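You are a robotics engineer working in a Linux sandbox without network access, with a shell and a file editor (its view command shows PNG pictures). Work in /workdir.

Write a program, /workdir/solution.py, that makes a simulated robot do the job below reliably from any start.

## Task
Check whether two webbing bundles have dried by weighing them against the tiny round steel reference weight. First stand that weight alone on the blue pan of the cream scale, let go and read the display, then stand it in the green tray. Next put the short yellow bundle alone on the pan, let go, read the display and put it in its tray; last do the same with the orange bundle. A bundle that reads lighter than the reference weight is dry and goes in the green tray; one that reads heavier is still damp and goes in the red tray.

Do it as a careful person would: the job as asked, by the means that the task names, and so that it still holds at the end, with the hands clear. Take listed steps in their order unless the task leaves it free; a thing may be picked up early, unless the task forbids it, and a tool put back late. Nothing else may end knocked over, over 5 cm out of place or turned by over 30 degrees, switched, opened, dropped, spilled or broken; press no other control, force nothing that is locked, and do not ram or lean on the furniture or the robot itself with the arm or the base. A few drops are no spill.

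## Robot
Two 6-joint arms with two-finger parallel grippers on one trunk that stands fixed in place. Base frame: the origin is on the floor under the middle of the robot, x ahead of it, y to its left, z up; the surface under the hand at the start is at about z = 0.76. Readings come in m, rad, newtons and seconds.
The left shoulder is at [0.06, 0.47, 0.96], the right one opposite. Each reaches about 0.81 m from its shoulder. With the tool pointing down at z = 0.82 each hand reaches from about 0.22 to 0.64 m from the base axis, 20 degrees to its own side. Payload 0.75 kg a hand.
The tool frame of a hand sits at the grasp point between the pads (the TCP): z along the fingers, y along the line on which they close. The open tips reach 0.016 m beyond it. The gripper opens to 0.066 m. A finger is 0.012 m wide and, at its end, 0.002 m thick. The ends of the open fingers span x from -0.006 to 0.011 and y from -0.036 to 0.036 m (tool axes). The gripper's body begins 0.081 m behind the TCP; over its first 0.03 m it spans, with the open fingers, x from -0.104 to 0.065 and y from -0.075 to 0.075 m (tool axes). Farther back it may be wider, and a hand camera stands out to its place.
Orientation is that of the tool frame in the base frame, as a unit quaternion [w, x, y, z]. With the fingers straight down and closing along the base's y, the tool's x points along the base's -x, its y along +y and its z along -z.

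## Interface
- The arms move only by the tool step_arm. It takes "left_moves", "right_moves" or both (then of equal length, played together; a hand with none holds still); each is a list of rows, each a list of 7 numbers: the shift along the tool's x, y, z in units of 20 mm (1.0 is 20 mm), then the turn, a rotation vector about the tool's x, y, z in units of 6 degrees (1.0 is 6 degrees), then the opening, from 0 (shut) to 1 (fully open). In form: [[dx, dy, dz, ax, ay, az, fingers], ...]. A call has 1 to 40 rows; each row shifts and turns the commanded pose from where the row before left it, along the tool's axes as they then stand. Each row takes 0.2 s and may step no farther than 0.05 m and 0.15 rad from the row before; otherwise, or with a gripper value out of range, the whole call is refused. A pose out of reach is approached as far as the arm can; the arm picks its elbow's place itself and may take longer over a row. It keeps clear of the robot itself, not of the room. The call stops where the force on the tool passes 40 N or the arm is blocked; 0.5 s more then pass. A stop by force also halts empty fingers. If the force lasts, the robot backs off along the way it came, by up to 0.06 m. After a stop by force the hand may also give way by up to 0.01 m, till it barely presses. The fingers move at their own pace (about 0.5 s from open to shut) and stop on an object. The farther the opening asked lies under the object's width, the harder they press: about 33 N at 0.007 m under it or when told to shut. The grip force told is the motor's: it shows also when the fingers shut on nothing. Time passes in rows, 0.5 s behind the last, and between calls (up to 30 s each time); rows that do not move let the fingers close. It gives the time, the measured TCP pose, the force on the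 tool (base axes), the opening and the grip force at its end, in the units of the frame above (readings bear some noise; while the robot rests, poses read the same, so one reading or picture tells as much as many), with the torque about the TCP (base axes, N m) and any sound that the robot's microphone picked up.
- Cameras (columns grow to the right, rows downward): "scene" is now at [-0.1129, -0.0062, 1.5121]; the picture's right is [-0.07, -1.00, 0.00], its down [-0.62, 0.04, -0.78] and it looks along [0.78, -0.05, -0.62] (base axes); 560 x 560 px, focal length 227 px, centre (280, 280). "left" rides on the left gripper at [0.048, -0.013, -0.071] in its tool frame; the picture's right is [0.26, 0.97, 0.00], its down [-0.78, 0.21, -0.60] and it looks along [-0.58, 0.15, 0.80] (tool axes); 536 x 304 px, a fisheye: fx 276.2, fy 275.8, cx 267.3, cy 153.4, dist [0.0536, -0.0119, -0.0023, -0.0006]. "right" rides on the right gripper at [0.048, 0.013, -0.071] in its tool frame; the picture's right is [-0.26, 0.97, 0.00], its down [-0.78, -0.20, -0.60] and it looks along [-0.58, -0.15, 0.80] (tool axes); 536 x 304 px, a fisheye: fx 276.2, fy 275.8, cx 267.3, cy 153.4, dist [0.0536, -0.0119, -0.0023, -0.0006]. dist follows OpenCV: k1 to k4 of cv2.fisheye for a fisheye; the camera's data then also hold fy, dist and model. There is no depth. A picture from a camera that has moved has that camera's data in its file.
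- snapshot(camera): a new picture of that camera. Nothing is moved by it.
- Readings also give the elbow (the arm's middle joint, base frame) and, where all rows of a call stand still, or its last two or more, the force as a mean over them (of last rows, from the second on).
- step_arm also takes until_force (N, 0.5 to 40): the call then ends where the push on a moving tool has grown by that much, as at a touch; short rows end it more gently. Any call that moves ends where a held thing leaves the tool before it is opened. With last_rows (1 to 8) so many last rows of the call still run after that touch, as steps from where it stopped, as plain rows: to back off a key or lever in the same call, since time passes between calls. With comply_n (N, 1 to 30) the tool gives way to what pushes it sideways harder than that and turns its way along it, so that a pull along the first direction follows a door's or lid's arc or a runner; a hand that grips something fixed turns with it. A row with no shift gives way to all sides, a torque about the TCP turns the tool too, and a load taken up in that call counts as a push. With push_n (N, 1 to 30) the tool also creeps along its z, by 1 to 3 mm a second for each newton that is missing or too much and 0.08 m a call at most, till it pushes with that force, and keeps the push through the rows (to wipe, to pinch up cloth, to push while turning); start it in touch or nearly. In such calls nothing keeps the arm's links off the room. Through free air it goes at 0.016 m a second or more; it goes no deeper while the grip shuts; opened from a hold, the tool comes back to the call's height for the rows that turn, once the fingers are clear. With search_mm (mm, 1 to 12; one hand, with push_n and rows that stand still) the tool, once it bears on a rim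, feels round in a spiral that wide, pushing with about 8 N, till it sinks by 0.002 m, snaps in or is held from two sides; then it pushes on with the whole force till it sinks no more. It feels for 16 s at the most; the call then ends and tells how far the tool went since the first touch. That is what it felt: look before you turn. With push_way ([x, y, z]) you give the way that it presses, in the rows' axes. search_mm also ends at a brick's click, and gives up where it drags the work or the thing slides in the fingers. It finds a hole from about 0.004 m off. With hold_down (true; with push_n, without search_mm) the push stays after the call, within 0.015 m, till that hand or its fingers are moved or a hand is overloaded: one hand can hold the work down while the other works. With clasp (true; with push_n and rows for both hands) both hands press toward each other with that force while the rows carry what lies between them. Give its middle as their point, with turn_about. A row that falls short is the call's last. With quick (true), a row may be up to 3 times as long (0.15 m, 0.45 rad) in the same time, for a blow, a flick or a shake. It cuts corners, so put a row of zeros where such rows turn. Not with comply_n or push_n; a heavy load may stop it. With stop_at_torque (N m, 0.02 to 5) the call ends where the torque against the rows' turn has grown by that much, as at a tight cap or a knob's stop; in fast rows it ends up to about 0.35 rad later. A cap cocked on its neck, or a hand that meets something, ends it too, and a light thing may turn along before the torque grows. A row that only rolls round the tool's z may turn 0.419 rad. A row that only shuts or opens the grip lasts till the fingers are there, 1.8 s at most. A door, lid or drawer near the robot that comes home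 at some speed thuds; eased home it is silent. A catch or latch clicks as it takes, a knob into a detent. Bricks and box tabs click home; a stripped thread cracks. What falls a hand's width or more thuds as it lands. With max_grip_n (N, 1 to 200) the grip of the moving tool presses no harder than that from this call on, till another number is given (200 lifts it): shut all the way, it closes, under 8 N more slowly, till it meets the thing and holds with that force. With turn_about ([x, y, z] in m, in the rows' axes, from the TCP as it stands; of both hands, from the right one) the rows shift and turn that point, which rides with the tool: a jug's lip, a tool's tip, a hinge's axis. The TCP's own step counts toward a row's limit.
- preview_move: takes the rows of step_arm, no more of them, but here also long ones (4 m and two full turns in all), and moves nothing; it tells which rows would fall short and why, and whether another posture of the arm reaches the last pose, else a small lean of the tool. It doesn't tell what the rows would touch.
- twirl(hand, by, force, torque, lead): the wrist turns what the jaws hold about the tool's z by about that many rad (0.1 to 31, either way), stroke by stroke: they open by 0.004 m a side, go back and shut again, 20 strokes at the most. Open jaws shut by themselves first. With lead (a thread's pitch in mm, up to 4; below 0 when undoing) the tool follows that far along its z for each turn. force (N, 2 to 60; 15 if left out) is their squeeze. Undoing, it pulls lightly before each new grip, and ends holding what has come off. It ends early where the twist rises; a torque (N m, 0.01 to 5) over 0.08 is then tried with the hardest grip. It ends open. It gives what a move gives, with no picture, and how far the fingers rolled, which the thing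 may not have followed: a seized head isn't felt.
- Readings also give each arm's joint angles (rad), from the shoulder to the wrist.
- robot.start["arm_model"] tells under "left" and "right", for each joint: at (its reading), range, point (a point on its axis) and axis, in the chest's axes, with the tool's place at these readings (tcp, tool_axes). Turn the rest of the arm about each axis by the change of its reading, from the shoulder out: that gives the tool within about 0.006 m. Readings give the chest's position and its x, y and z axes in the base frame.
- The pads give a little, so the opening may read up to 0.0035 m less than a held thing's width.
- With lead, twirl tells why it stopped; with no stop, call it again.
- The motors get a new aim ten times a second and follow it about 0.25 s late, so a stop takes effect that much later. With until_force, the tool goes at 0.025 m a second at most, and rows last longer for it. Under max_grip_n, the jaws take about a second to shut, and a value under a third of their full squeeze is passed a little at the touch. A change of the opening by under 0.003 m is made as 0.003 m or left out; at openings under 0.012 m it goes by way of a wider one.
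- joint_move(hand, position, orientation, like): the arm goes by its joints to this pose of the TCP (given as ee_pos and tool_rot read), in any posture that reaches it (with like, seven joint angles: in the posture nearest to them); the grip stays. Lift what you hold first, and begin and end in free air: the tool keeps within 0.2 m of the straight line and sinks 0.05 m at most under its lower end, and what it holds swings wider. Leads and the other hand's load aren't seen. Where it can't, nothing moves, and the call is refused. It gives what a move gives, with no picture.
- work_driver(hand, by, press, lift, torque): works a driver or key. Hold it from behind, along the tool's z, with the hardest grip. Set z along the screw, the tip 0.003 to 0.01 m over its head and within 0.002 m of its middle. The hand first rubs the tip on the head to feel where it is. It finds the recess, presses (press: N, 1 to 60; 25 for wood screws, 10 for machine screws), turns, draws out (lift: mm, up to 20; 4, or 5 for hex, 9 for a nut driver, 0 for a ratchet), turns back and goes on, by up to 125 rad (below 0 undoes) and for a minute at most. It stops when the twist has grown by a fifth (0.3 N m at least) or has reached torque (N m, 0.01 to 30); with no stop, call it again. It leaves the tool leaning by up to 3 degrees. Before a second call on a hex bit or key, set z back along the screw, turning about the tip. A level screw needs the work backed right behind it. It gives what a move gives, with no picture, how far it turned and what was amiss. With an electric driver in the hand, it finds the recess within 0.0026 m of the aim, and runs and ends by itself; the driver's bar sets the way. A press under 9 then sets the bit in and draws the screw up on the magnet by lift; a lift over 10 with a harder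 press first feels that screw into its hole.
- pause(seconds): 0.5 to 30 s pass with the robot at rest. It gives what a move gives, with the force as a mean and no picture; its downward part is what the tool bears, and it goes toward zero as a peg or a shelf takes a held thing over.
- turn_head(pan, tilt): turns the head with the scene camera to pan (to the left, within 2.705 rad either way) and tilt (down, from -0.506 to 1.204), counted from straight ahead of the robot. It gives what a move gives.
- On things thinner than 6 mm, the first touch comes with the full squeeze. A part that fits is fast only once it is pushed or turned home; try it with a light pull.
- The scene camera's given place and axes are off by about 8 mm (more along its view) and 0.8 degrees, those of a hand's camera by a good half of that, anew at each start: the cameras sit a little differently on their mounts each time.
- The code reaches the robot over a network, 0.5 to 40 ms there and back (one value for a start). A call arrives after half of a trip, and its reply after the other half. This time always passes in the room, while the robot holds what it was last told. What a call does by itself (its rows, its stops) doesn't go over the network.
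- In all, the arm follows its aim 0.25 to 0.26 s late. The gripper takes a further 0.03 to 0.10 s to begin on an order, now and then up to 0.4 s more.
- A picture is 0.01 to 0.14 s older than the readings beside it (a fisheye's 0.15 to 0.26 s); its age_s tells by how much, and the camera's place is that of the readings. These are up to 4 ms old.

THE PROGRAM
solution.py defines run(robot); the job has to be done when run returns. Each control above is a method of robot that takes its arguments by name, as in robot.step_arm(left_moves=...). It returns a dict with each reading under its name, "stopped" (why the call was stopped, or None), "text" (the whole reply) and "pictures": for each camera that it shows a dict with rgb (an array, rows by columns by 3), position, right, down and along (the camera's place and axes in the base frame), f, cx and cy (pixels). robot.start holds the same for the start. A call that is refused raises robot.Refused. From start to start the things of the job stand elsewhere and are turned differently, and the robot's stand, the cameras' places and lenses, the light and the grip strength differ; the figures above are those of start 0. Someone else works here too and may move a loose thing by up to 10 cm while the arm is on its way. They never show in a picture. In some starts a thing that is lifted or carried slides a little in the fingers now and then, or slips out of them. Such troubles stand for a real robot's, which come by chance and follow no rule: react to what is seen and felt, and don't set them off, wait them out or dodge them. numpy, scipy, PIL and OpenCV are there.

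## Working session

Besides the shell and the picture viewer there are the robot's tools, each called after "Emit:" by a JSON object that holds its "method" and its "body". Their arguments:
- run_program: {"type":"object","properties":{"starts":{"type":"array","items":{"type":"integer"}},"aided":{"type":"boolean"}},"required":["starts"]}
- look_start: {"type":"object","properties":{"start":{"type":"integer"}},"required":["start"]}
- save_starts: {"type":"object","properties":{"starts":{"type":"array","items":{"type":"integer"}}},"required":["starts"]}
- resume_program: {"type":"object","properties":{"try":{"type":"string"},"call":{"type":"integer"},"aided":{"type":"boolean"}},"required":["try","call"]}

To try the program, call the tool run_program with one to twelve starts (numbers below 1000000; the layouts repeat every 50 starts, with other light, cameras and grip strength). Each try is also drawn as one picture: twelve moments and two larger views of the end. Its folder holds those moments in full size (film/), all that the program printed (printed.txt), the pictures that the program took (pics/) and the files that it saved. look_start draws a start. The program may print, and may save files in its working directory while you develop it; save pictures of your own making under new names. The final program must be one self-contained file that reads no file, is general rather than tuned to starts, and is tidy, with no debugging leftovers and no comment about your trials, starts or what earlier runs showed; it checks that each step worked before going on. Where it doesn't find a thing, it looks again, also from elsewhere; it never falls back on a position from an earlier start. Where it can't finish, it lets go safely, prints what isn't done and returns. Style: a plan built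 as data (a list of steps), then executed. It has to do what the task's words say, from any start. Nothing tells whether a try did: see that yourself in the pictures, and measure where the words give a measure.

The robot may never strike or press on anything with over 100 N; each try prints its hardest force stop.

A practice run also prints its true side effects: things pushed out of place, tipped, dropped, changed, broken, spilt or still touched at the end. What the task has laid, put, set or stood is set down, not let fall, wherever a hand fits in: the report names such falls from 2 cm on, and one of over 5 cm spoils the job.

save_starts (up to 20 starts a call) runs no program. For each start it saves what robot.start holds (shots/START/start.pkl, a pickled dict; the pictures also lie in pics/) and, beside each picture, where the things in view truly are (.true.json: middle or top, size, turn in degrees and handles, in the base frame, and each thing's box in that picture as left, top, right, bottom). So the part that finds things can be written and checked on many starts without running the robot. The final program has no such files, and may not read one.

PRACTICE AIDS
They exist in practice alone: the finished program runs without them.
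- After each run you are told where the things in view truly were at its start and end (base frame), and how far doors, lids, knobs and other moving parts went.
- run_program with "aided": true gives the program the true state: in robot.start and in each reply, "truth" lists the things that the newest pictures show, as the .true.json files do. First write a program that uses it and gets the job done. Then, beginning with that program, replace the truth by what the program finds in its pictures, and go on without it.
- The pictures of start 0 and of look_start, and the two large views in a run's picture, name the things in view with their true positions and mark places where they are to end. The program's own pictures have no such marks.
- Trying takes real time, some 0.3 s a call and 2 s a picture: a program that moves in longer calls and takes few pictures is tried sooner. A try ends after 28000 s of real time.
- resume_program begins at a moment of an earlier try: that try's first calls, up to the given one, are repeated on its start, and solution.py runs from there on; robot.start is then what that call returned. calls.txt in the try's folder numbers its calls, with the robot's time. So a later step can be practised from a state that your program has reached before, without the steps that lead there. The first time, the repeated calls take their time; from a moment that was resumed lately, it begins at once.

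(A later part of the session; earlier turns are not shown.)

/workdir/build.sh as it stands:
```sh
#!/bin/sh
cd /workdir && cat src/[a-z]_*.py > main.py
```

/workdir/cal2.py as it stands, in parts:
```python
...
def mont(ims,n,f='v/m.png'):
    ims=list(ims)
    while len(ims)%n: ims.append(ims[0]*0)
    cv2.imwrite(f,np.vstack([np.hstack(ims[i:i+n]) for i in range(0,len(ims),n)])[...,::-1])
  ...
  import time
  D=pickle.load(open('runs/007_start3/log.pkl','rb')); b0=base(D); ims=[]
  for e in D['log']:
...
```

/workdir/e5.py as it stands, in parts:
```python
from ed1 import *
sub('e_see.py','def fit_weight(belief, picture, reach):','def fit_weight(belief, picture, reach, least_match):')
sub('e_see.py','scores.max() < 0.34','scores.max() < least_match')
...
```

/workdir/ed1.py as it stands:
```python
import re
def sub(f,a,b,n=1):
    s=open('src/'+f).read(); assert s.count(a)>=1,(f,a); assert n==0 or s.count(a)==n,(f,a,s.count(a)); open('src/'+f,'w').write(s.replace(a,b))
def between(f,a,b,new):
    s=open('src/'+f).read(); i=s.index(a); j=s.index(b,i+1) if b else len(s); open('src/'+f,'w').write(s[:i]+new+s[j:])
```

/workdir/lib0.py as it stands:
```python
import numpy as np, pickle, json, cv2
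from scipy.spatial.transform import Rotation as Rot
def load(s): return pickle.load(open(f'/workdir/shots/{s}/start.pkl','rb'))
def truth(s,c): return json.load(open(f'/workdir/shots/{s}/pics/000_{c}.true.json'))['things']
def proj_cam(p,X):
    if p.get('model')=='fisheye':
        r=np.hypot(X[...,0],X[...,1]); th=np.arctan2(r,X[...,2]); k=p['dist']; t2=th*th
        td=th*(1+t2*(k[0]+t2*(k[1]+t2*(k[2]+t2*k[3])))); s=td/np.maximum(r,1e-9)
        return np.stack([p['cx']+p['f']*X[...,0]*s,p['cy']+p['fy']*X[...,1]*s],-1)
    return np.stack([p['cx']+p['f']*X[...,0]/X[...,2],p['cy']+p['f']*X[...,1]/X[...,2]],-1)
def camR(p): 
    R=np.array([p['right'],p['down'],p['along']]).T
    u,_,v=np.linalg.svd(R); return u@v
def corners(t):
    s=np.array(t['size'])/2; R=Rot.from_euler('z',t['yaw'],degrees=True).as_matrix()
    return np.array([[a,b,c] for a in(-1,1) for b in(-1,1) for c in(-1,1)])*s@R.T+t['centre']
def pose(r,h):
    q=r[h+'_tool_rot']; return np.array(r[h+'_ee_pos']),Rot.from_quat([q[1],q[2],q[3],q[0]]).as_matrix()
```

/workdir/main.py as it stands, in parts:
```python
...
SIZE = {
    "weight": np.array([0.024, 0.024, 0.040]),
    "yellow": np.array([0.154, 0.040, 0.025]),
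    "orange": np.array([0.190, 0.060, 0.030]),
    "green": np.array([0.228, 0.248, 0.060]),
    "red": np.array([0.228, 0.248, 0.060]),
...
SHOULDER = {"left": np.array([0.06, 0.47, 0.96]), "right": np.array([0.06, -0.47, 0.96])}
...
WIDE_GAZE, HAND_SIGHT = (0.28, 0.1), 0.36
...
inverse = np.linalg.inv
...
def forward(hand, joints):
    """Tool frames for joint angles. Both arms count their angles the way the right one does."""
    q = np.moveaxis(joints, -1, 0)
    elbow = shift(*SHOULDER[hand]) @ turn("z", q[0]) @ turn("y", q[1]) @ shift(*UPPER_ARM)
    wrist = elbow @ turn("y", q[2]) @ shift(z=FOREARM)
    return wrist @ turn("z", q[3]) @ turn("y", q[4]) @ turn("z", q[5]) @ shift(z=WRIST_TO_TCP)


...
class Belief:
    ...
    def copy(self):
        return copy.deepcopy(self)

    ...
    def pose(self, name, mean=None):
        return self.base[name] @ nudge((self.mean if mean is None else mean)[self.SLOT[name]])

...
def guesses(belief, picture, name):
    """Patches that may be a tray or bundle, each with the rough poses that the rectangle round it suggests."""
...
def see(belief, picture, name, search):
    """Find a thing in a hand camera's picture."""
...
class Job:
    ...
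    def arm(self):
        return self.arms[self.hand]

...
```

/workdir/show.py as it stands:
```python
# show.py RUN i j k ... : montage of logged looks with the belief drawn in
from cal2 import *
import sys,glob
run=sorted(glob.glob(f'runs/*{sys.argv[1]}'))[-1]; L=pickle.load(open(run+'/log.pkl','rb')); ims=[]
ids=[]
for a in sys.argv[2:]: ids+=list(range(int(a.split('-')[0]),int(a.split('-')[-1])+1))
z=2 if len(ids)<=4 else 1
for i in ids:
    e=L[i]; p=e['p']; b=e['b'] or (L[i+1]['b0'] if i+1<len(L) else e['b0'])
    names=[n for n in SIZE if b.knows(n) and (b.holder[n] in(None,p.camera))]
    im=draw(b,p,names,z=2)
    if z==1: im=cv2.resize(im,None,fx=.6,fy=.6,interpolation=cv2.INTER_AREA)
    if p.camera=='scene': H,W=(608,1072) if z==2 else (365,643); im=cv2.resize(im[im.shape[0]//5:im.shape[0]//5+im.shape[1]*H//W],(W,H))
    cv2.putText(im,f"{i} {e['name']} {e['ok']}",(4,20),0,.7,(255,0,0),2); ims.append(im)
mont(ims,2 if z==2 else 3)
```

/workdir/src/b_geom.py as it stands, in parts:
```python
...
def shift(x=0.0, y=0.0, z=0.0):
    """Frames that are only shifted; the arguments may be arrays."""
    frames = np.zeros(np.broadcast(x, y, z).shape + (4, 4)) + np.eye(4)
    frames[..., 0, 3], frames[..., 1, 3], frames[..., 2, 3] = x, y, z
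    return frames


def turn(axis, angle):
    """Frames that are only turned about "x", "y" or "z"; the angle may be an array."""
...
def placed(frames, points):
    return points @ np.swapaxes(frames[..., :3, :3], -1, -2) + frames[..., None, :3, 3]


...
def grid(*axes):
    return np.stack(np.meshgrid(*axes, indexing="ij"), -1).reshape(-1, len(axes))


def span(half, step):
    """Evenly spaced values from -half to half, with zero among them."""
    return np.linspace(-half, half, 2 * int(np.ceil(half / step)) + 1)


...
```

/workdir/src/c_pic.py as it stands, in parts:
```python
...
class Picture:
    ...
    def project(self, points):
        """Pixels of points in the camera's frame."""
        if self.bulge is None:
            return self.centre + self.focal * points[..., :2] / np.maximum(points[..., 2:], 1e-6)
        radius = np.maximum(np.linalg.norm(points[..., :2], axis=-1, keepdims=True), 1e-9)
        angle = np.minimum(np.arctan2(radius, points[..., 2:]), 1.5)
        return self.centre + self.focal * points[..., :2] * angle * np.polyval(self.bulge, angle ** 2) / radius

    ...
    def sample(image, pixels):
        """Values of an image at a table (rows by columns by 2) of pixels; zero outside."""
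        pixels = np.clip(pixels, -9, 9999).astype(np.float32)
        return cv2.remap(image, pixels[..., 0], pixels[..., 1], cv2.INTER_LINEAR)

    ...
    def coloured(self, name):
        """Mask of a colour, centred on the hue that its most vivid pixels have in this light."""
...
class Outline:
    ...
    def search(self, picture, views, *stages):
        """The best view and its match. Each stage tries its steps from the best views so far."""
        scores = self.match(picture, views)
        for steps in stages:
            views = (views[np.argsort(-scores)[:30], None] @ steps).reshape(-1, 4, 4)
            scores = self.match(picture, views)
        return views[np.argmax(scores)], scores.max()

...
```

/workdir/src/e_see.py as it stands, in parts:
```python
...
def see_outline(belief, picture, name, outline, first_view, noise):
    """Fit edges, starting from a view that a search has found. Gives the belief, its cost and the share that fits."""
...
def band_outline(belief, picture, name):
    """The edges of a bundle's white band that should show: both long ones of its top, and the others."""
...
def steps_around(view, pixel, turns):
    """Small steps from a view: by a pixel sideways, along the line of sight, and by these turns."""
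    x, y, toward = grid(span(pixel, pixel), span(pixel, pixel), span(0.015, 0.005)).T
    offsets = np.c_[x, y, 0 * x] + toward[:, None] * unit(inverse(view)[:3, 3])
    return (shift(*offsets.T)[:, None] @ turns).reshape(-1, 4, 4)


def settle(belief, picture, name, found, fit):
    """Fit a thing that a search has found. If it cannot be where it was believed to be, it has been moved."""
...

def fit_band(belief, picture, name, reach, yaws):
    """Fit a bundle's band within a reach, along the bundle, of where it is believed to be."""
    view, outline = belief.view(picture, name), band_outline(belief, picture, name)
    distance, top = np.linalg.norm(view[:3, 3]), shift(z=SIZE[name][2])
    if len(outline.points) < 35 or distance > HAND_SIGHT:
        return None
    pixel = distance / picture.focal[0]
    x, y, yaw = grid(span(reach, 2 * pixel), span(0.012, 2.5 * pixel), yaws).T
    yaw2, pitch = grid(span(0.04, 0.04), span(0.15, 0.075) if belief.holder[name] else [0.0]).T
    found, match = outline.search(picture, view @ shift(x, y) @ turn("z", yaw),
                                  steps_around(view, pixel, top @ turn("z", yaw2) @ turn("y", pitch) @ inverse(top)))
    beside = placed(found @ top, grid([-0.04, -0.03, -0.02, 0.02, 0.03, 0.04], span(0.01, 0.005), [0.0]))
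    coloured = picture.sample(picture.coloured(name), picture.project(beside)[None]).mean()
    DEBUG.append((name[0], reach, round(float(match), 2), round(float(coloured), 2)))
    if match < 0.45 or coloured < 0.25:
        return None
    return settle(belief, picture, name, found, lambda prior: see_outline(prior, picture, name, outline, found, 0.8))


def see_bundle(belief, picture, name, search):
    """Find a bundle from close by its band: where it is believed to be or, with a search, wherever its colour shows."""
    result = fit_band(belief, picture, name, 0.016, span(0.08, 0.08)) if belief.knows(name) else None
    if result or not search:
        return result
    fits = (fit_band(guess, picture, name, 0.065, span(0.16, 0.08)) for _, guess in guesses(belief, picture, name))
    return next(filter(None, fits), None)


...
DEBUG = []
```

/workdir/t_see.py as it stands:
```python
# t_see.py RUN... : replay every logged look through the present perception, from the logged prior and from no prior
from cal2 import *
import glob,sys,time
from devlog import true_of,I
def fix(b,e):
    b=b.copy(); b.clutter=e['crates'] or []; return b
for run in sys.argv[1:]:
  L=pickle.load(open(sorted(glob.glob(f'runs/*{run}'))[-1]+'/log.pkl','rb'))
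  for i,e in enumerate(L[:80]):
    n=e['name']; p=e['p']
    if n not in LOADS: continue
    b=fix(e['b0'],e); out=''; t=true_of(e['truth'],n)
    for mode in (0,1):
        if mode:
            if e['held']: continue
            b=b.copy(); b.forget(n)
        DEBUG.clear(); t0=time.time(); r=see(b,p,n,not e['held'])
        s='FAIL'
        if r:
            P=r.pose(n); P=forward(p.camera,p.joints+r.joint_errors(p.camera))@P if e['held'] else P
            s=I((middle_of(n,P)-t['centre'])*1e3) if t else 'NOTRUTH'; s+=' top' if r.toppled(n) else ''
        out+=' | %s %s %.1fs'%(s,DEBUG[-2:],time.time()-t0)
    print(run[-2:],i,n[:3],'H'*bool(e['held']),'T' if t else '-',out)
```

```bash
cd /workdir && cat > raw.py <<'E'
# raw.py RUN ids : plain pictures
from cal2 import *
import sys,glob
L=pickle.load(open(sorted(glob.glob(f'runs/*{sys.argv[1]}'))[-1]+'/log.pkl','rb')); ims=[]
for i in map(int,sys.argv[2:]):
    im=cv2.resize(L[i]['p'].rgb,(643,365),interpolation=cv2.INTER_CUBIC); cv2.putText(im,f"{i} {L[i]['name']}",(4,20),0,.7,(255,0,255),2); ims.append(im)
mont(ims,3)
E
python raw.py 009_start20 28 36 44 57 58 59 60 64 76
```

```text
(no output)
```

View /workdir/v/m.png

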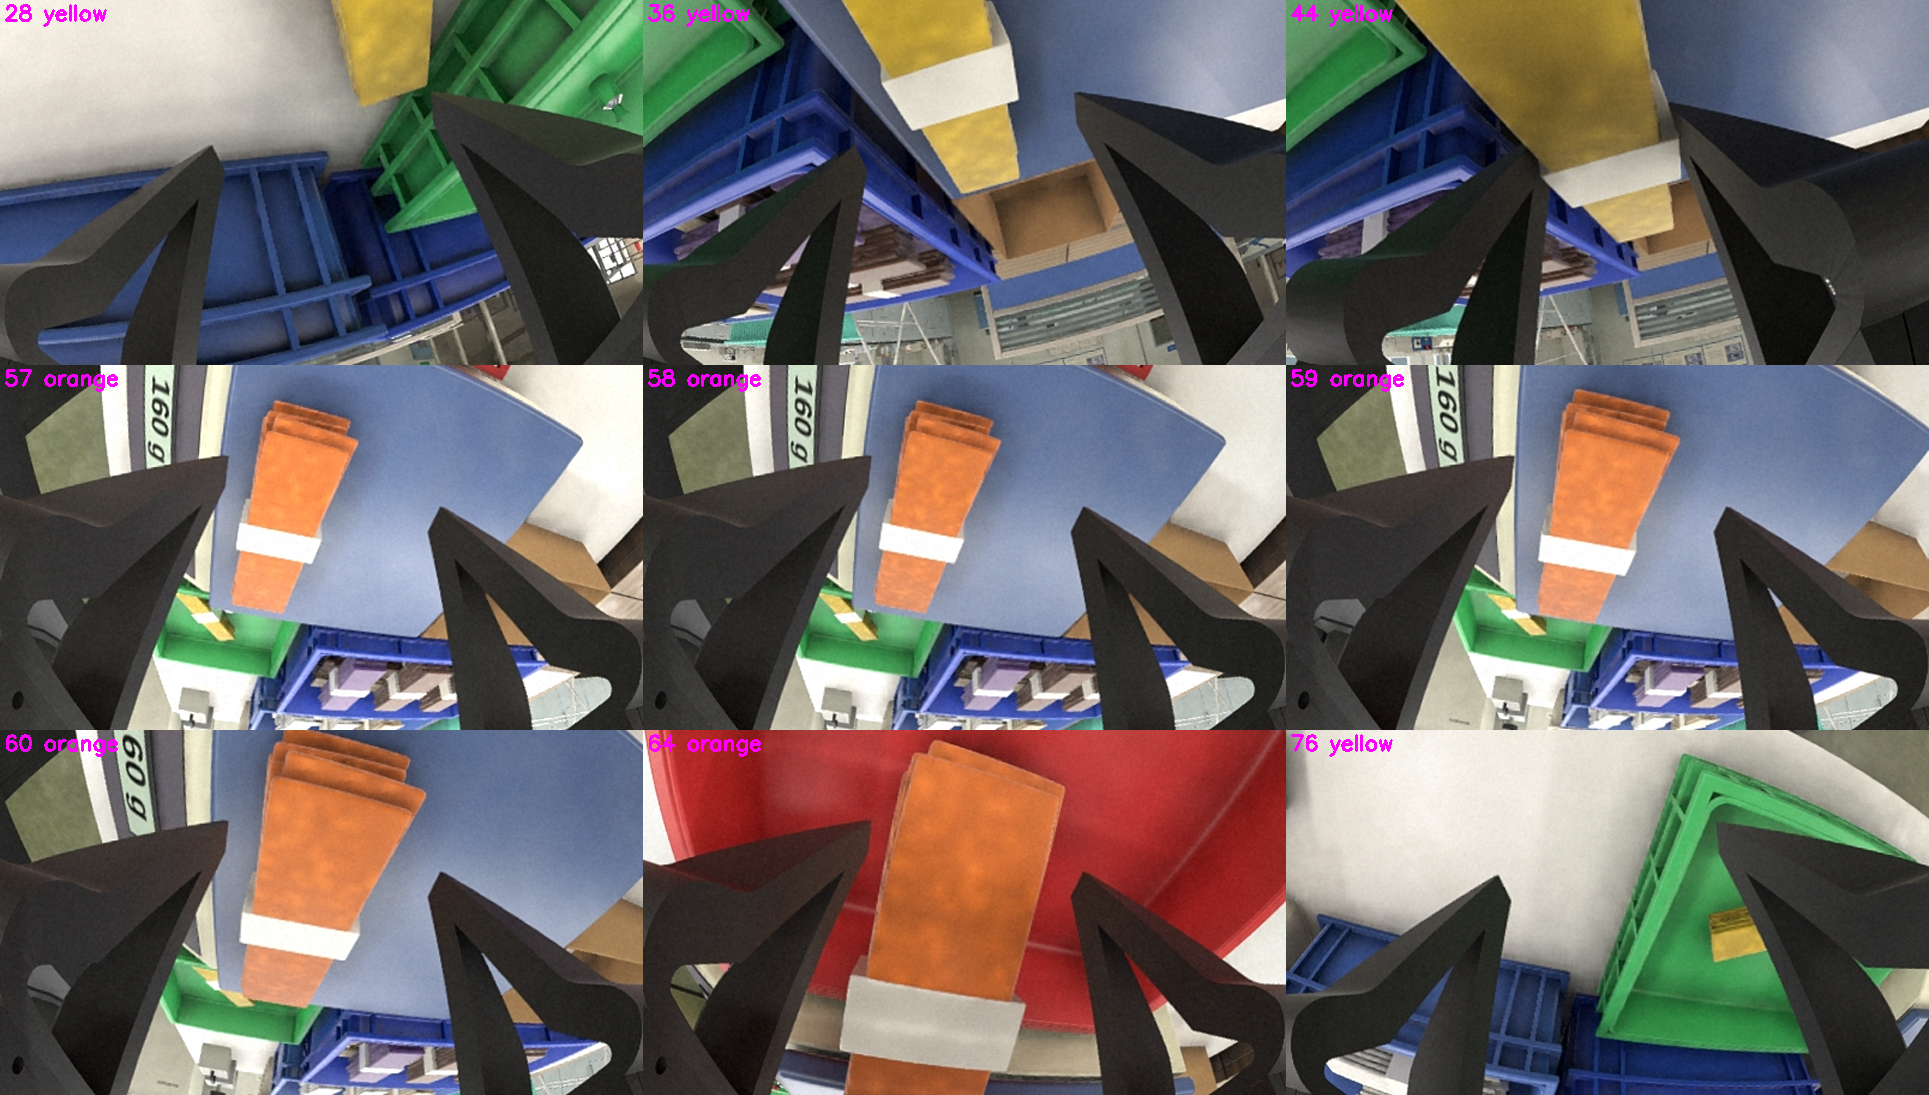

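```bash
cd /workdir && python - <<'E'
from ed1 import *
between('e_see.py','def fit_band(','def see_bundle(','''def fit_band(belief, picture, name, reach, yaws):
    """Fit a bundle's band within a reach, along the bundle, of where it is believed to be."""
    view, outline = belief.view(picture, name), band_outline(belief, picture, name)
    distance, top = np.linalg.norm(view[:3, 3]), shift(z=SIZE[name][2])
    if len(outline.points) < 25 or distance > HAND_SIGHT:
        return None
    pixel = distance / picture.focal[0]
    x, y, toward, yaw = grid(span(reach, 2 * pixel), span(0.014, 3 * pixel), [-0.09, 0, 0.09], yaws).T
    offsets = np.c_[x, y, 0 * x] + toward[:, None] * inverse(view @ top)[:3, 3]
    twist, pitch = grid(span(0.04, 0.04), span(0.15, 0.075) if belief.holder[name] else [0.0]).T
    found, match = outline.search(picture, view @ shift(*offsets.T) @ turn("z", yaw),
                                  steps_around(view, pixel, top @ turn("z", twist) @ turn("y", pitch) @ inverse(top)))
    on, beside = (picture.project(placed(found @ top, grid(xs, span(0.01, 0.005), [0.0])))[None]
                  for xs in ([-0.008, 0, 0.008], [-0.04, -0.03, -0.02, 0.02, 0.03, 0.04]))
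    _, saturation, value = np.median(picture.sample(picture.hsv, on)[0], axis=0)
    white = saturation < 80 and value > 0.6 * np.median(picture.sample(picture.hsv, beside)[0, :, 2])
    DEBUG.append((name[0], reach, round(float(match), 2), bool(white)))
    if match < 0.5 or not white or picture.sample(picture.coloured(name), beside).mean() < 0.25:
        return None
    return settle(belief, picture, name, found, lambda prior: see_outline(prior, picture, name, outline, found, 0.8))


''')
E
./build.sh; python t_see.py 009_start20 | grep -v wei | cut -c1-180; python show.py 009_start20 35 36 44 59
```

```text
20 25 yel  T  | [-8.6 4.5 0.6] [('y', 0.016, 0.91, True)] 0.1s | [-7.4 1.6 0.5] [('y', 0.065, 0.91, True)] 0.3s
20 26 yel  T  | [-8.3 2.9 0.7] [('y', 0.016, 0.91, True)] 0.1s | [-8.7 3.2 0.5] [('y', 0.065, 0.91, True)] 0.3s
20 27 yel  T  | [-8.0 2.4 0.7] [('y', 0.016, 0.93, True)] 0.2s | [-11.2 2.4 0.5] [('y', 0.065, 0.93, True)] 0.4s
20 28 yel  T  | FAIL [('y', 0.065, 0.19, False), ('y', 0.065, 0.44, False)] 1.5s | FAIL [('y', 0.065, 0.19, False), ('y', 0.065, 0.44, False)] 1.3s
20 29 yel  T  | [-10.2 2.0 0.5] [('y', 0.016, 0.07, True), ('y', 0.065, 0.88, True)] 0.5s | [-10.2 2.0 0.5] [('y', 0.065, 0.88, True)] 0.4s
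20 30 yel  T  | [-7.5 3.6 0.6] [('y', 0.016, 0.86, True)] 0.2s | [-7.6 3.7 0.5] [('y', 0.065, 0.86, True)] 0.4s
20 31 yel  T  | [-6.3 2.7 0.6] [('y', 0.016, 0.92, True)] 0.2s | [-11.0 2.3 0.5] [('y', 0.065, 0.93, True)] 0.3s
20 32 yel  T  | [-5.3 3.4 0.6] [('y', 0.016, 0.93, True)] 0.2s | [-9.2 2.9 0.5] [('y', 0.065, 0.92, True)] 0.5s
20 33 yel  T  | [-5.6 3.6 0.6] [('y', 0.016, 0.92, True)] 0.2s | [-9.3 3.3 0.5] [('y', 0.065, 0.91, True)] 0.5s
20 34 yel H T  | [-7.0 4.7 -0.5] [('y', 0.016, 0.89, True)] 0.3s
20 35 yel H T  | [-4.3 1.5 -2.1] [('y', 0.016, 0.92, True)] 0.2s
20 36 yel  T  | FAIL [('y', 0.065, 0.17, True), ('y', 0.065, 0.43, True)] 1.8s | FAIL [('y', 0.065, 0.17, True), ('y', 0.065, 0.43, True)] 1.7s
20 39 yel  T  | [-12.2 14.1 0.6] [('y', 0.016, 0.91, True)] 0.1s | [-15.0 2.0 0.6] [('y', 0.065, 0.52, False), ('y', 0.065, 0.9, True)] 0.7s
20 40 yel  T  | [-12.0 11.4 0.6] [('y', 0.016, 0.93, True)] 0.1s | [-11.8 11.7 0.6] [('y', 0.065, 0.36, False), ('y', 0.065, 0.92, True)] 0.7s
20 41 yel  T  | [-12.5 10.6 0.6] [('y', 0.016, 0.94, True)] 0.2s | [-14.7 7.9 0.5] [('y', 0.065, 0.58, False), ('y', 0.065, 0.94, True)] 0.8s
20 42 yel  T  | [-12.9 10.7 0.6] [('y', 0.016, 0.92, True)] 0.2s | [-13.1 10.1 0.5] [('y', 0.065, 0.64, False), ('y', 0.065, 0.93, True)] 1.2s
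20 43 yel  T  | [-13.0 10.8 0.6] [('y', 0.016, 0.94, True)] 0.2s | [-13.3 11.1 0.5] [('y', 0.065, 0.62, False), ('y', 0.065, 0.93, True)] 1.3s
20 44 yel H T  | [-12.3 12.9 0.3] [('y', 0.016, 0.94, True)] 0.2s
20 45 yel H T  | [-8.7 12.5 0.4] [('y', 0.016, 0.95, True)] 0.2s
20 46 yel  T  | [-8.9 11.3 0.5] [('y', 0.016, 0.94, True)] 0.2s | [-8.7 8.7 0.5] [('y', 0.065, 0.67, False), ('y', 0.065, 0.95, True)] 1.2s
20 47 ora  T  | [6.2 0.3 0.0] [('o', 0.016, 0.11, True), ('o', 0.065, 0.81, True)] 0.5s | [6.2 0.3 0.0] [('o', 0.065, 0.81, True)] 0.4s
20 48 ora  T  | [1.9 11.8 0.0] [('o', 0.016, 0.8, True)] 0.2s | [2.1 12.7 0.0] [('o', 0.065, 0.81, True)] 0.3s
20 49 ora  T  | [1.4 7.9 0.0] [('o', 0.016, 0.92, True)] 0.2s | [-0.4 10.3 -0.0] [('o', 0.065, 0.93, True)] 0.4s
20 50 ora  T  | [3.5 9.9 -0.0] [('o', 0.016, 0.8, True)] 0.2s | [2.2 10.3 0.1] [('o', 0.065, 0.84, True)] 0.5s
20 51 ora  T  | [3.9 9.0 -0.1] [('o', 0.016, 0.75, True)] 0.2s | [2.4 9.4 0.1] [('o', 0.065, 0.79, True)] 0.6s
20 52 ora H T  | [0.2 8.8 0.5] [('o', 0.016, 0.93, True)] 0.4s
20 53 ora H T  | [18.7 22.7 2.0] [('o', 0.016, 0.91, True)] 0.4s
20 54 ora  T  | [18.6 21.6 0.0] [('o', 0.016, 0.91, True)] 0.3s | [15.6 20.3 0.0] [('o', 0.065, 0.92, True)] 0.6s
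20 57 ora  T  | [-14.7 17.1 0.0] [('o', 0.016, 0.11, False), ('o', 0.065, 0.89, True)] 0.4s | [-14.7 17.1 0.0] [('o', 0.065, 0.89, True)] 0.3s
20 58 ora  T  | [7.9 -14.5 0.2] [('o', 0.016, 0.52, False), ('o', 0.065, 0.8, True)] 0.5s | [7.9 -14.5 0.2] [('o', 0.065, 0.8, True)] 0.3s
20 59 ora  T  | [10.5 2.1 0.1] [('o', 0.016, 0.59, False), ('o', 0.065, 0.61, True)] 0.5s | [10.5 2.1 0.1] [('o', 0.065, 0.61, True)] 0.4s
20 60 ora  T  | [12.0 2.6 0.1] [('o', 0.016, 0.18, False), ('o', 0.065, 0.66, True)] 0.7s | [12.0 2.6 0.1] [('o', 0.065, 0.66, True)] 0.6s
20 61 ora  T  | FAIL [('o', 0.065, 0.37, True), ('o', 0.065, 0.25, True)] 1.5s | FAIL [('o', 0.065, 0.37, True), ('o', 0.065, 0.25, True)] 1.3s
20 62 ora H T  | FAIL [('o', 0.016, 0.79, False)] 0.3s
20 63 ora H T  | FAIL [('o', 0.016, 0.8, False)] 0.3s
20 64 ora  T  | FAIL [('o', 0.065, 0.08, False), ('o', 0.065, 0.18, False)] 1.4s | FAIL [('o', 0.065, 0.08, False), ('o', 0.065, 0.18, False)] 1.2s
20 65 ora  T  | FAIL [('o', 0.065, 0.26, False), ('o', 0.065, 0.09, False)] 0.8s | FAIL [('o', 0.065, 0.26, False), ('o', 0.065, 0.09, False)] 0.7s
20 66 ora  T  | FAIL [('o', 0.065, 0.4, True), ('o', 0.065, 0.17, False)] 1.3s | FAIL [('o', 0.065, 0.4, True), ('o', 0.065, 0.17, False)] 1.2s
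20 67 ora  T  | FAIL [('o', 0.065, 0.23, False), ('o', 0.065, 0.37, True)] 0.6s | FAIL [('o', 0.065, 0.23, False), ('o', 0.065, 0.37, True)] 0.6s
20 69 ora  T  | FAIL [('o', 0.065, 0.34, True), ('o', 0.065, 0.25, False)] 0.6s | FAIL [('o', 0.065, 0.34, True), ('o', 0.065, 0.25, False)] 0.6s
20 71 ora  T  | FAIL [('o', 0.065, 0.3, True), ('o', 0.065, 0.26, False)] 0.6s | FAIL [('o', 0.065, 0.3, True), ('o', 0.065, 0.26, False)] 0.6s
20 72 ora  T  | FAIL [('o', 0.065, 0.31, False), ('o', 0.065, 0.19, True)] 1.0s | FAIL [('o', 0.065, 0.31, False), ('o', 0.065, 0.19, True)] 0.8s
20 73 ora  T  | FAIL [('o', 0.065, 0.33, False), ('o', 0.065, 0.19, True)] 1.0s | FAIL [('o', 0.065, 0.33, False), ('o', 0.065, 0.19, True)] 0.8s
20 74 ora  T  | FAIL [('o', 0.065, 0.33, False), ('o', 0.065, 0.2, True)] 1.0s | FAIL [('o', 0.065, 0.33, False), ('o', 0.065, 0.2, True)] 0.8s
20 75 ora  T  | FAIL [('o', 0.065, 0.31, False), ('o', 0.065, 0.22, True)] 0.9s | FAIL [('o', 0.065, 0.31, False), ('o', 0.065, 0.22, True)] 0.8s
20 76 yel  T  | FAIL [('y', 0.065, 0.89, False), ('y', 0.065, 0.73, False)] 0.5s | FAIL [('y', 0.065, 0.89, False), ('y', 0.065, 0.73, False)] 0.3s
20 77 yel  T  | [-5.9 3.9 0.5] [('y', 0.065, 0.27, True), ('y', 0.065, 0.85, True)] 0.8s | [-5.9 3.9 0.5] [('y', 0.065, 0.27, True), ('y', 0.065, 0.85, True)] 0.6s
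20 78 yel  T  | [-7.9 4.9 0.5] [('y', 0.016, 0.86, True)] 0.2s | [-5.7 6.0 0.5] [('y', 0.065, 0.29, True), ('y', 0.065, 0.86, True)] 0.6s
```

View /workdir/v/m.png

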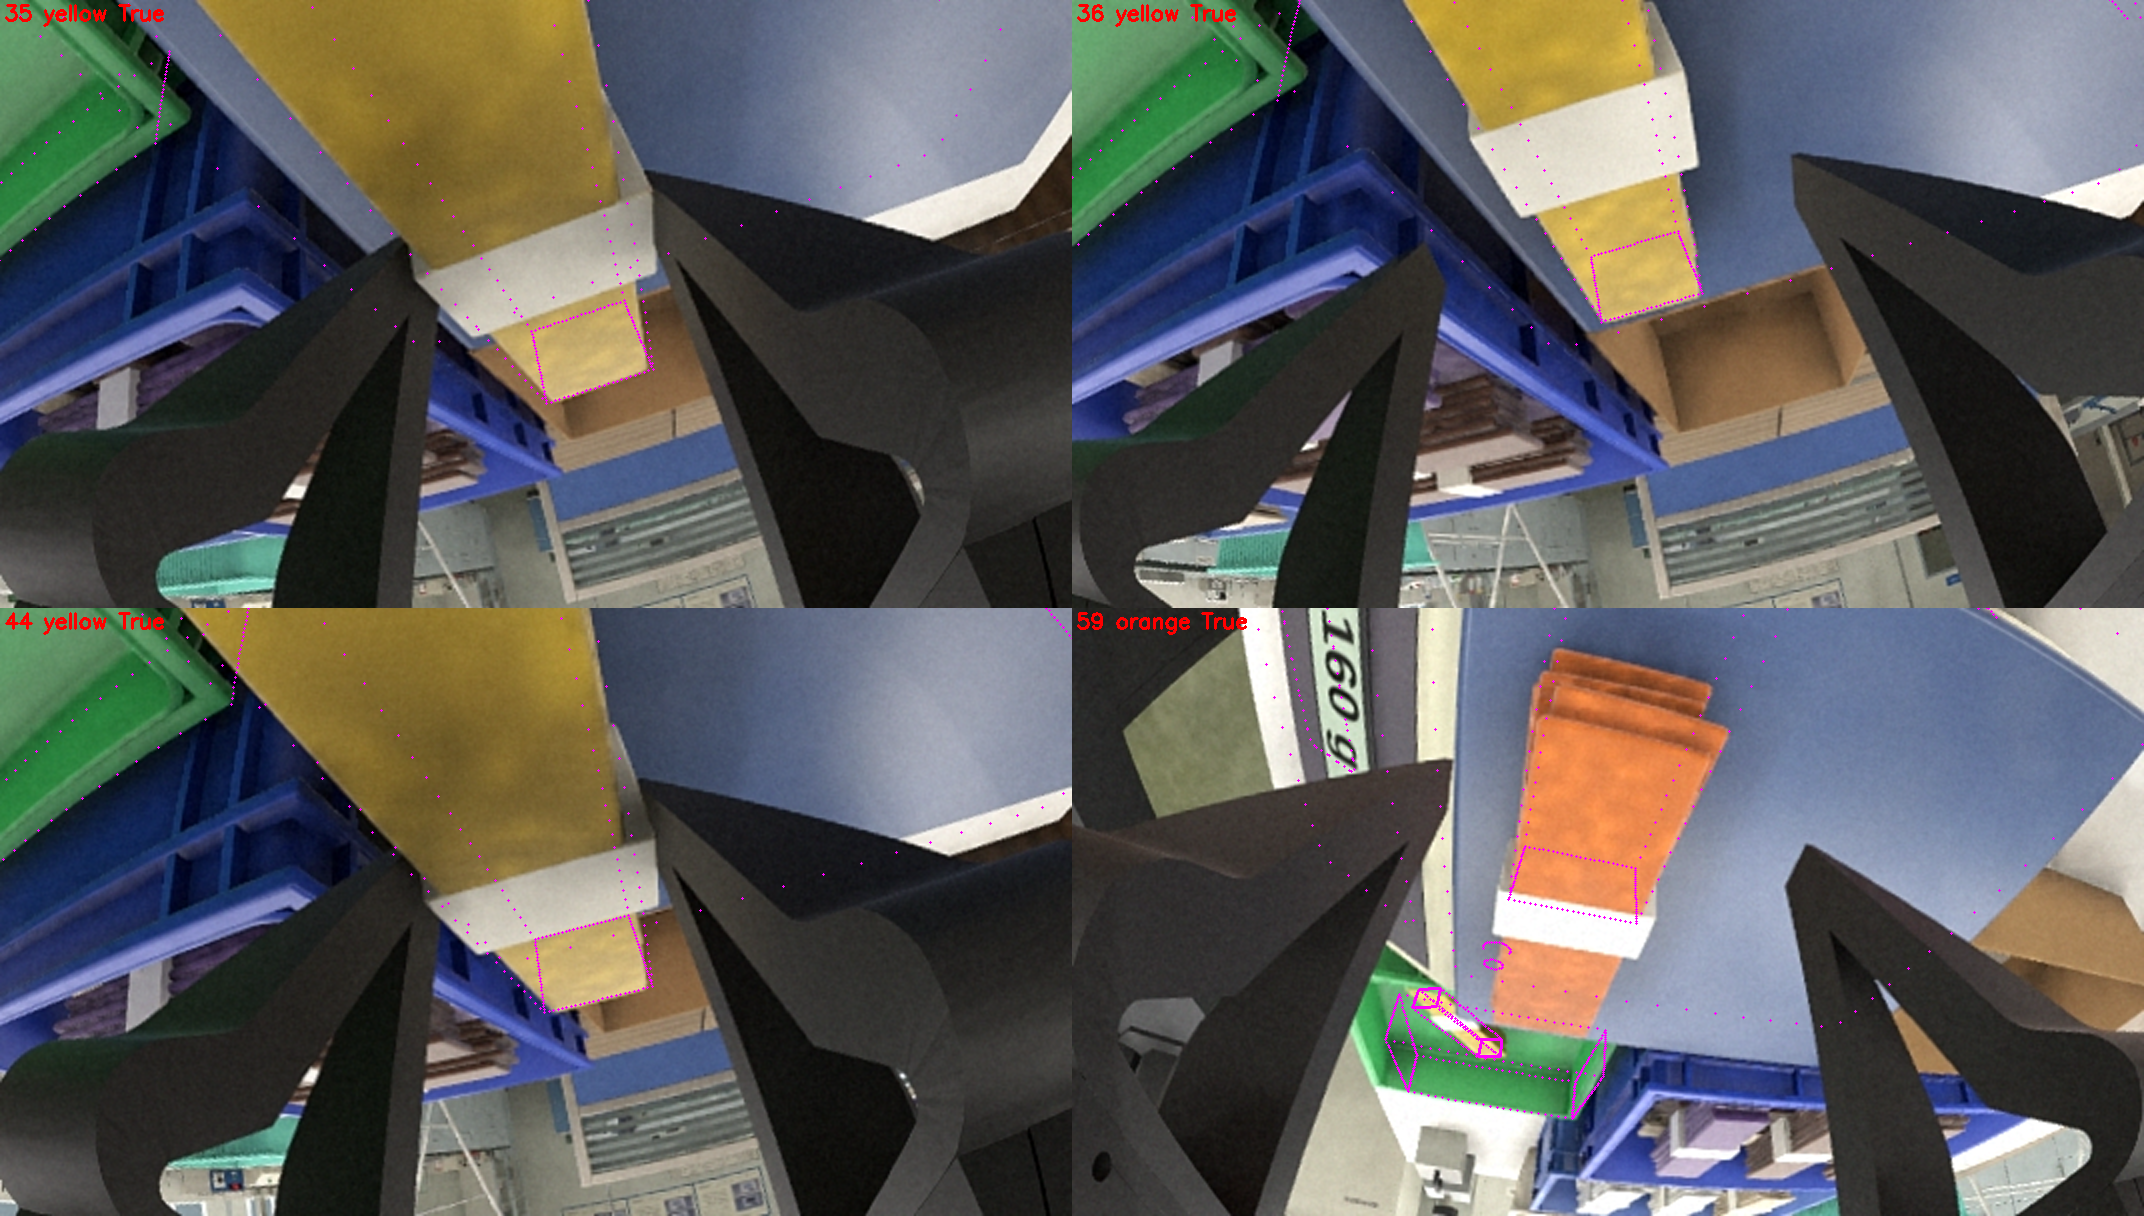

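```bash
cd /workdir && cat > d1.py <<'E'
from cal2 import *
L=pickle.load(open('runs/009_start20/log.pkl','rb')); e=L[36]; b=e['b0'].copy(); b.clutter=e['crates']; p=e['p']
r=see(b,p,'yellow',True); print(DEBUG)
print(b.pose('yellow'), L[35]['b'].pose('yellow'))
im=cv2.resize(p.rgb,None,fx=2,fy=2)
for u,v in p.project(placed(b.view(p,'yellow'),band_outline(b,p,'yellow').points)): cv2.circle(im,(int(2*u),int(2*v)),1,(255,0,255),-1)
for _,g in guesses(b,p,'yellow'):
    print(g.pose('yellow')[:3,3],np.degrees(np.arctan2(g.pose('yellow')[1,0],g.pose('yellow')[0,0])))
mont([im],1)
E
python d1.py; grep -n -B3 -A3 'look36' runs/009_start20/printed.txt
```

```text
[('y', 0.016, 0.38, True), ('y', 0.065, 0.17, True), ('y', 0.065, 0.43, True), ('y', 0.065, 0.17, True), ('y', 0.065, 0.43, True)]
[[ 0.9998  0.0199  0.      0.5637]
 [-0.0199  0.9998  0.     -0.0463]
 [ 0.      0.      1.      0.864 ]
 [ 0.      0.      0.      1.    ]] [[-0.8781  0.0689 -0.4735  0.0053]
 [ 0.0134  0.9927  0.1195 -0.0037]
 [ 0.4782  0.0986 -0.8727  0.0355]
 [ 0.      0.      0.      1.    ]]
[ 0.6186 -0.0482  0.864 ] 88.09342956542969
[ 0.6186 -0.0482  0.864 ] 178.0934295654297
[ 0.6186 -0.0482  0.864 ] 88.09342956542969
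[ 0.6186 -0.0482  0.864 ] 178.0934295654297
87- #112 r move [ 0.55  -0.051  0.918] h-5 t28 r7 err [-3.0 1.5 -2.4] rot [0.0 0.2 -0.2] F[-0.2 0.9 5.5] op37.2
88- #115 let go [ 0.551 -0.047  0.92 ] h-6 t29 r8 thing [ 0.564 -0.046  0.886] tilt 1.2
89- #117 r move [ 0.551 -0.046  0.955] h-6 t29 r8 err [-1.5 -1.2 -10.6] rot [0.5 0.7 -0.1] F[-13.3 -13.7 -6.0] op66.1
90: #118   look36 yellow ok change [-1.6 2.3 19.6] [2.8 0.4 -0.8] true-err [-9.5 18.3 0.5] z0.876 1.0  0.1s
91-yellow: set down, scale
92- #119 r trav [0.332 0.056 0.934] h45 t20 r0 err [0.9 -2.0 -6.7] rot [0.2 0.6 0.2] F[2.9 7.9 5.8] op66.1
93- #121   look37 scale ok change [-9.6 13.7 -11.0] [0.1 0.5 1.0]   0.7s
```

```bash
cd /workdir && for r in runs/008* runs/009*; do echo $r $(grep 'let go' $r/printed.txt | sed 's/.*thing \[\(.*\)\] tilt\(.*\)/\1 \2/' | awk '{printf "%s/%s ", $3,$4}'); done; cat > an3.py <<'E'
import pickle,glob,numpy as np
from main import *
np.set_printoptions(suppress=True,precision=1,linewidth=200)
X=[]
for r in sorted(glob.glob('runs/00[89]*/arm.pkl')):
    A,_=pickle.load(open(r,'rb'))
    for a in A:
        if a['stopped'] or not a['free']: continue
        c=a['corners']; way=np.clip((c[-1]-c[-2])/.001,-1,1); lead=a['command']-a['joints']
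        w=forward(a['hand'],a['joints']); wr=w[:3,3]-.2*w[:3,2]-SHOULDER[a['hand']]
        X.append(np.r_[way,lead*1e3,np.hypot(*wr[:2]),np.hypot(*(w[:3,3]-SHOULDER[a['hand']])[:2]),a['joints'],a['opening'],a['hand']=='left',int(r.split('start')[1].split('/')[0])])
X=np.array(X); print(X.shape)
for j in range(6):
  for s in (-1,1):
    m=X[:,j]==s; y=X[m,6+j]; F=np.c_[np.ones(m.sum()),X[m,12]-.4,X[m,15],X[m,16]-1.5]
    k=np.linalg.lstsq(F[:,:2],y,rcond=None)[0]; k2=np.linalg.lstsq(F,y,rcond=None)[0]
    print(j,s,m.sum(),'mean %.1f sd %.1f'%(y.mean(),y.std()),k,'sd %.1f'%(y-F[:,:2]@k).std(),k2,'sd %.1f'%(y-F@k2).std())
m=X[:,1]==-1
for st in np.unique(X[:,-1]):
  for h in (0,1):
    mm=m&(X[:,-1]==st)&(X[:,-2]==h)
    if mm.sum()>4: k=np.polyfit(X[mm,12]-.4,X[mm,7],1); print(st,h,mm.sum(),k,(X[mm,7]-np.polyval(k,X[mm,12]-.4)).std().round(1))
E
python an3.py
```

```text
runs/008_start0 0.864/0.2 0.766/0.7 0.876/1.1 0.763/0.4 0.865/0.4 0.765/0.9
runs/009_start14 0.842/1.7
runs/009_start20 0.868/0.1 0.765/0.6 0.886/1.2 0.763/0.6 0.863/0.3 0.762/0.6
runs/009_start27 0.865/0.3 0.901/6.3
runs/009_start4 0.864/0.7 0.765/0.4 0.796/0.7 0.868/0.1 0.762/1.0 0.865/0.3 0.764/0.7
runs/009_start46 0.864/0.3 0.765/1.1 0.874/0.7 0.761/0.7 0.87/0.3 0.761/0.2
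runs/009_start9 0.865/0.3 0.765/0.4
(745, 23)
0 -1 28 mean -2.4 sd 1.9 [-2.3 -2.2] sd 1.8 [ -5.9 -69.2  12.4  -6.6] sd 1.7
0 1 32 mean 2.4 sd 1.4 [2.3 2.1] sd 1.3 [  4.3 -23.7  -1.7  -5.5] sd 1.3
1 -1 42 mean -45.5 sd 9.6 [-41.7 -72.1] sd 5.0 [-52.4 -75.9  20.    7.9] sd 5.0
1 1 99 mean -5.5 sd 6.8 [ -4.  -34.6] sd 5.7 [ -0.8 -53.2  -4.4  -5.3] sd 5.7
2 -1 65 mean -12.3 sd 6.7 [-11.6 -11.5] sd 6.6 [ -6.3  16.8 -12.4  -0.3] sd 6.6
2 1 83 mean -0.0 sd 6.9 [ 0.4 -9. ] sd 6.9 [-4.8 75.3  1.6 16.1] sd 6.7
3 -1 55 mean -1.9 sd 5.3 [-1.5 -7.9] sd 5.3 [  6.1  70.2 -21.3   5. ] sd 5.2
3 1 68 mean 1.1 sd 5.5 [1.1 1.9] sd 5.5 [ -1.2 177.9 -12.2  26.6] sd 4.8
4 -1 95 mean -3.5 sd 5.0 [-3.3 -4.9] sd 5.0 [ -2.4 -10.7  -1.2  -1.6] sd 5.0
4 1 53 mean 2.1 sd 5.5 [ 2.3 -3.6] sd 5.5 [-13.3   8.5  28.2  14. ] sd 5.3
5 -1 69 mean -2.2 sd 6.0 [ -1.8 -10.4] sd 5.9 [  -5.3 -151.    19.5  -16.7] sd 5.5
5 1 61 mean 3.0 sd 5.5 [2.9 1.1] sd 5.5 [  6.7 -64.4  -1.2 -12.4] sd 5.3
4.0 0 7 [-97.3 -39.5] 4.2
20.0 0 7 [-70.6 -43.9] 4.0
46.0 0 7 [-81.9 -44.4] 2.1
46.0 1 5 [-65.5 -38.9] 4.4
```

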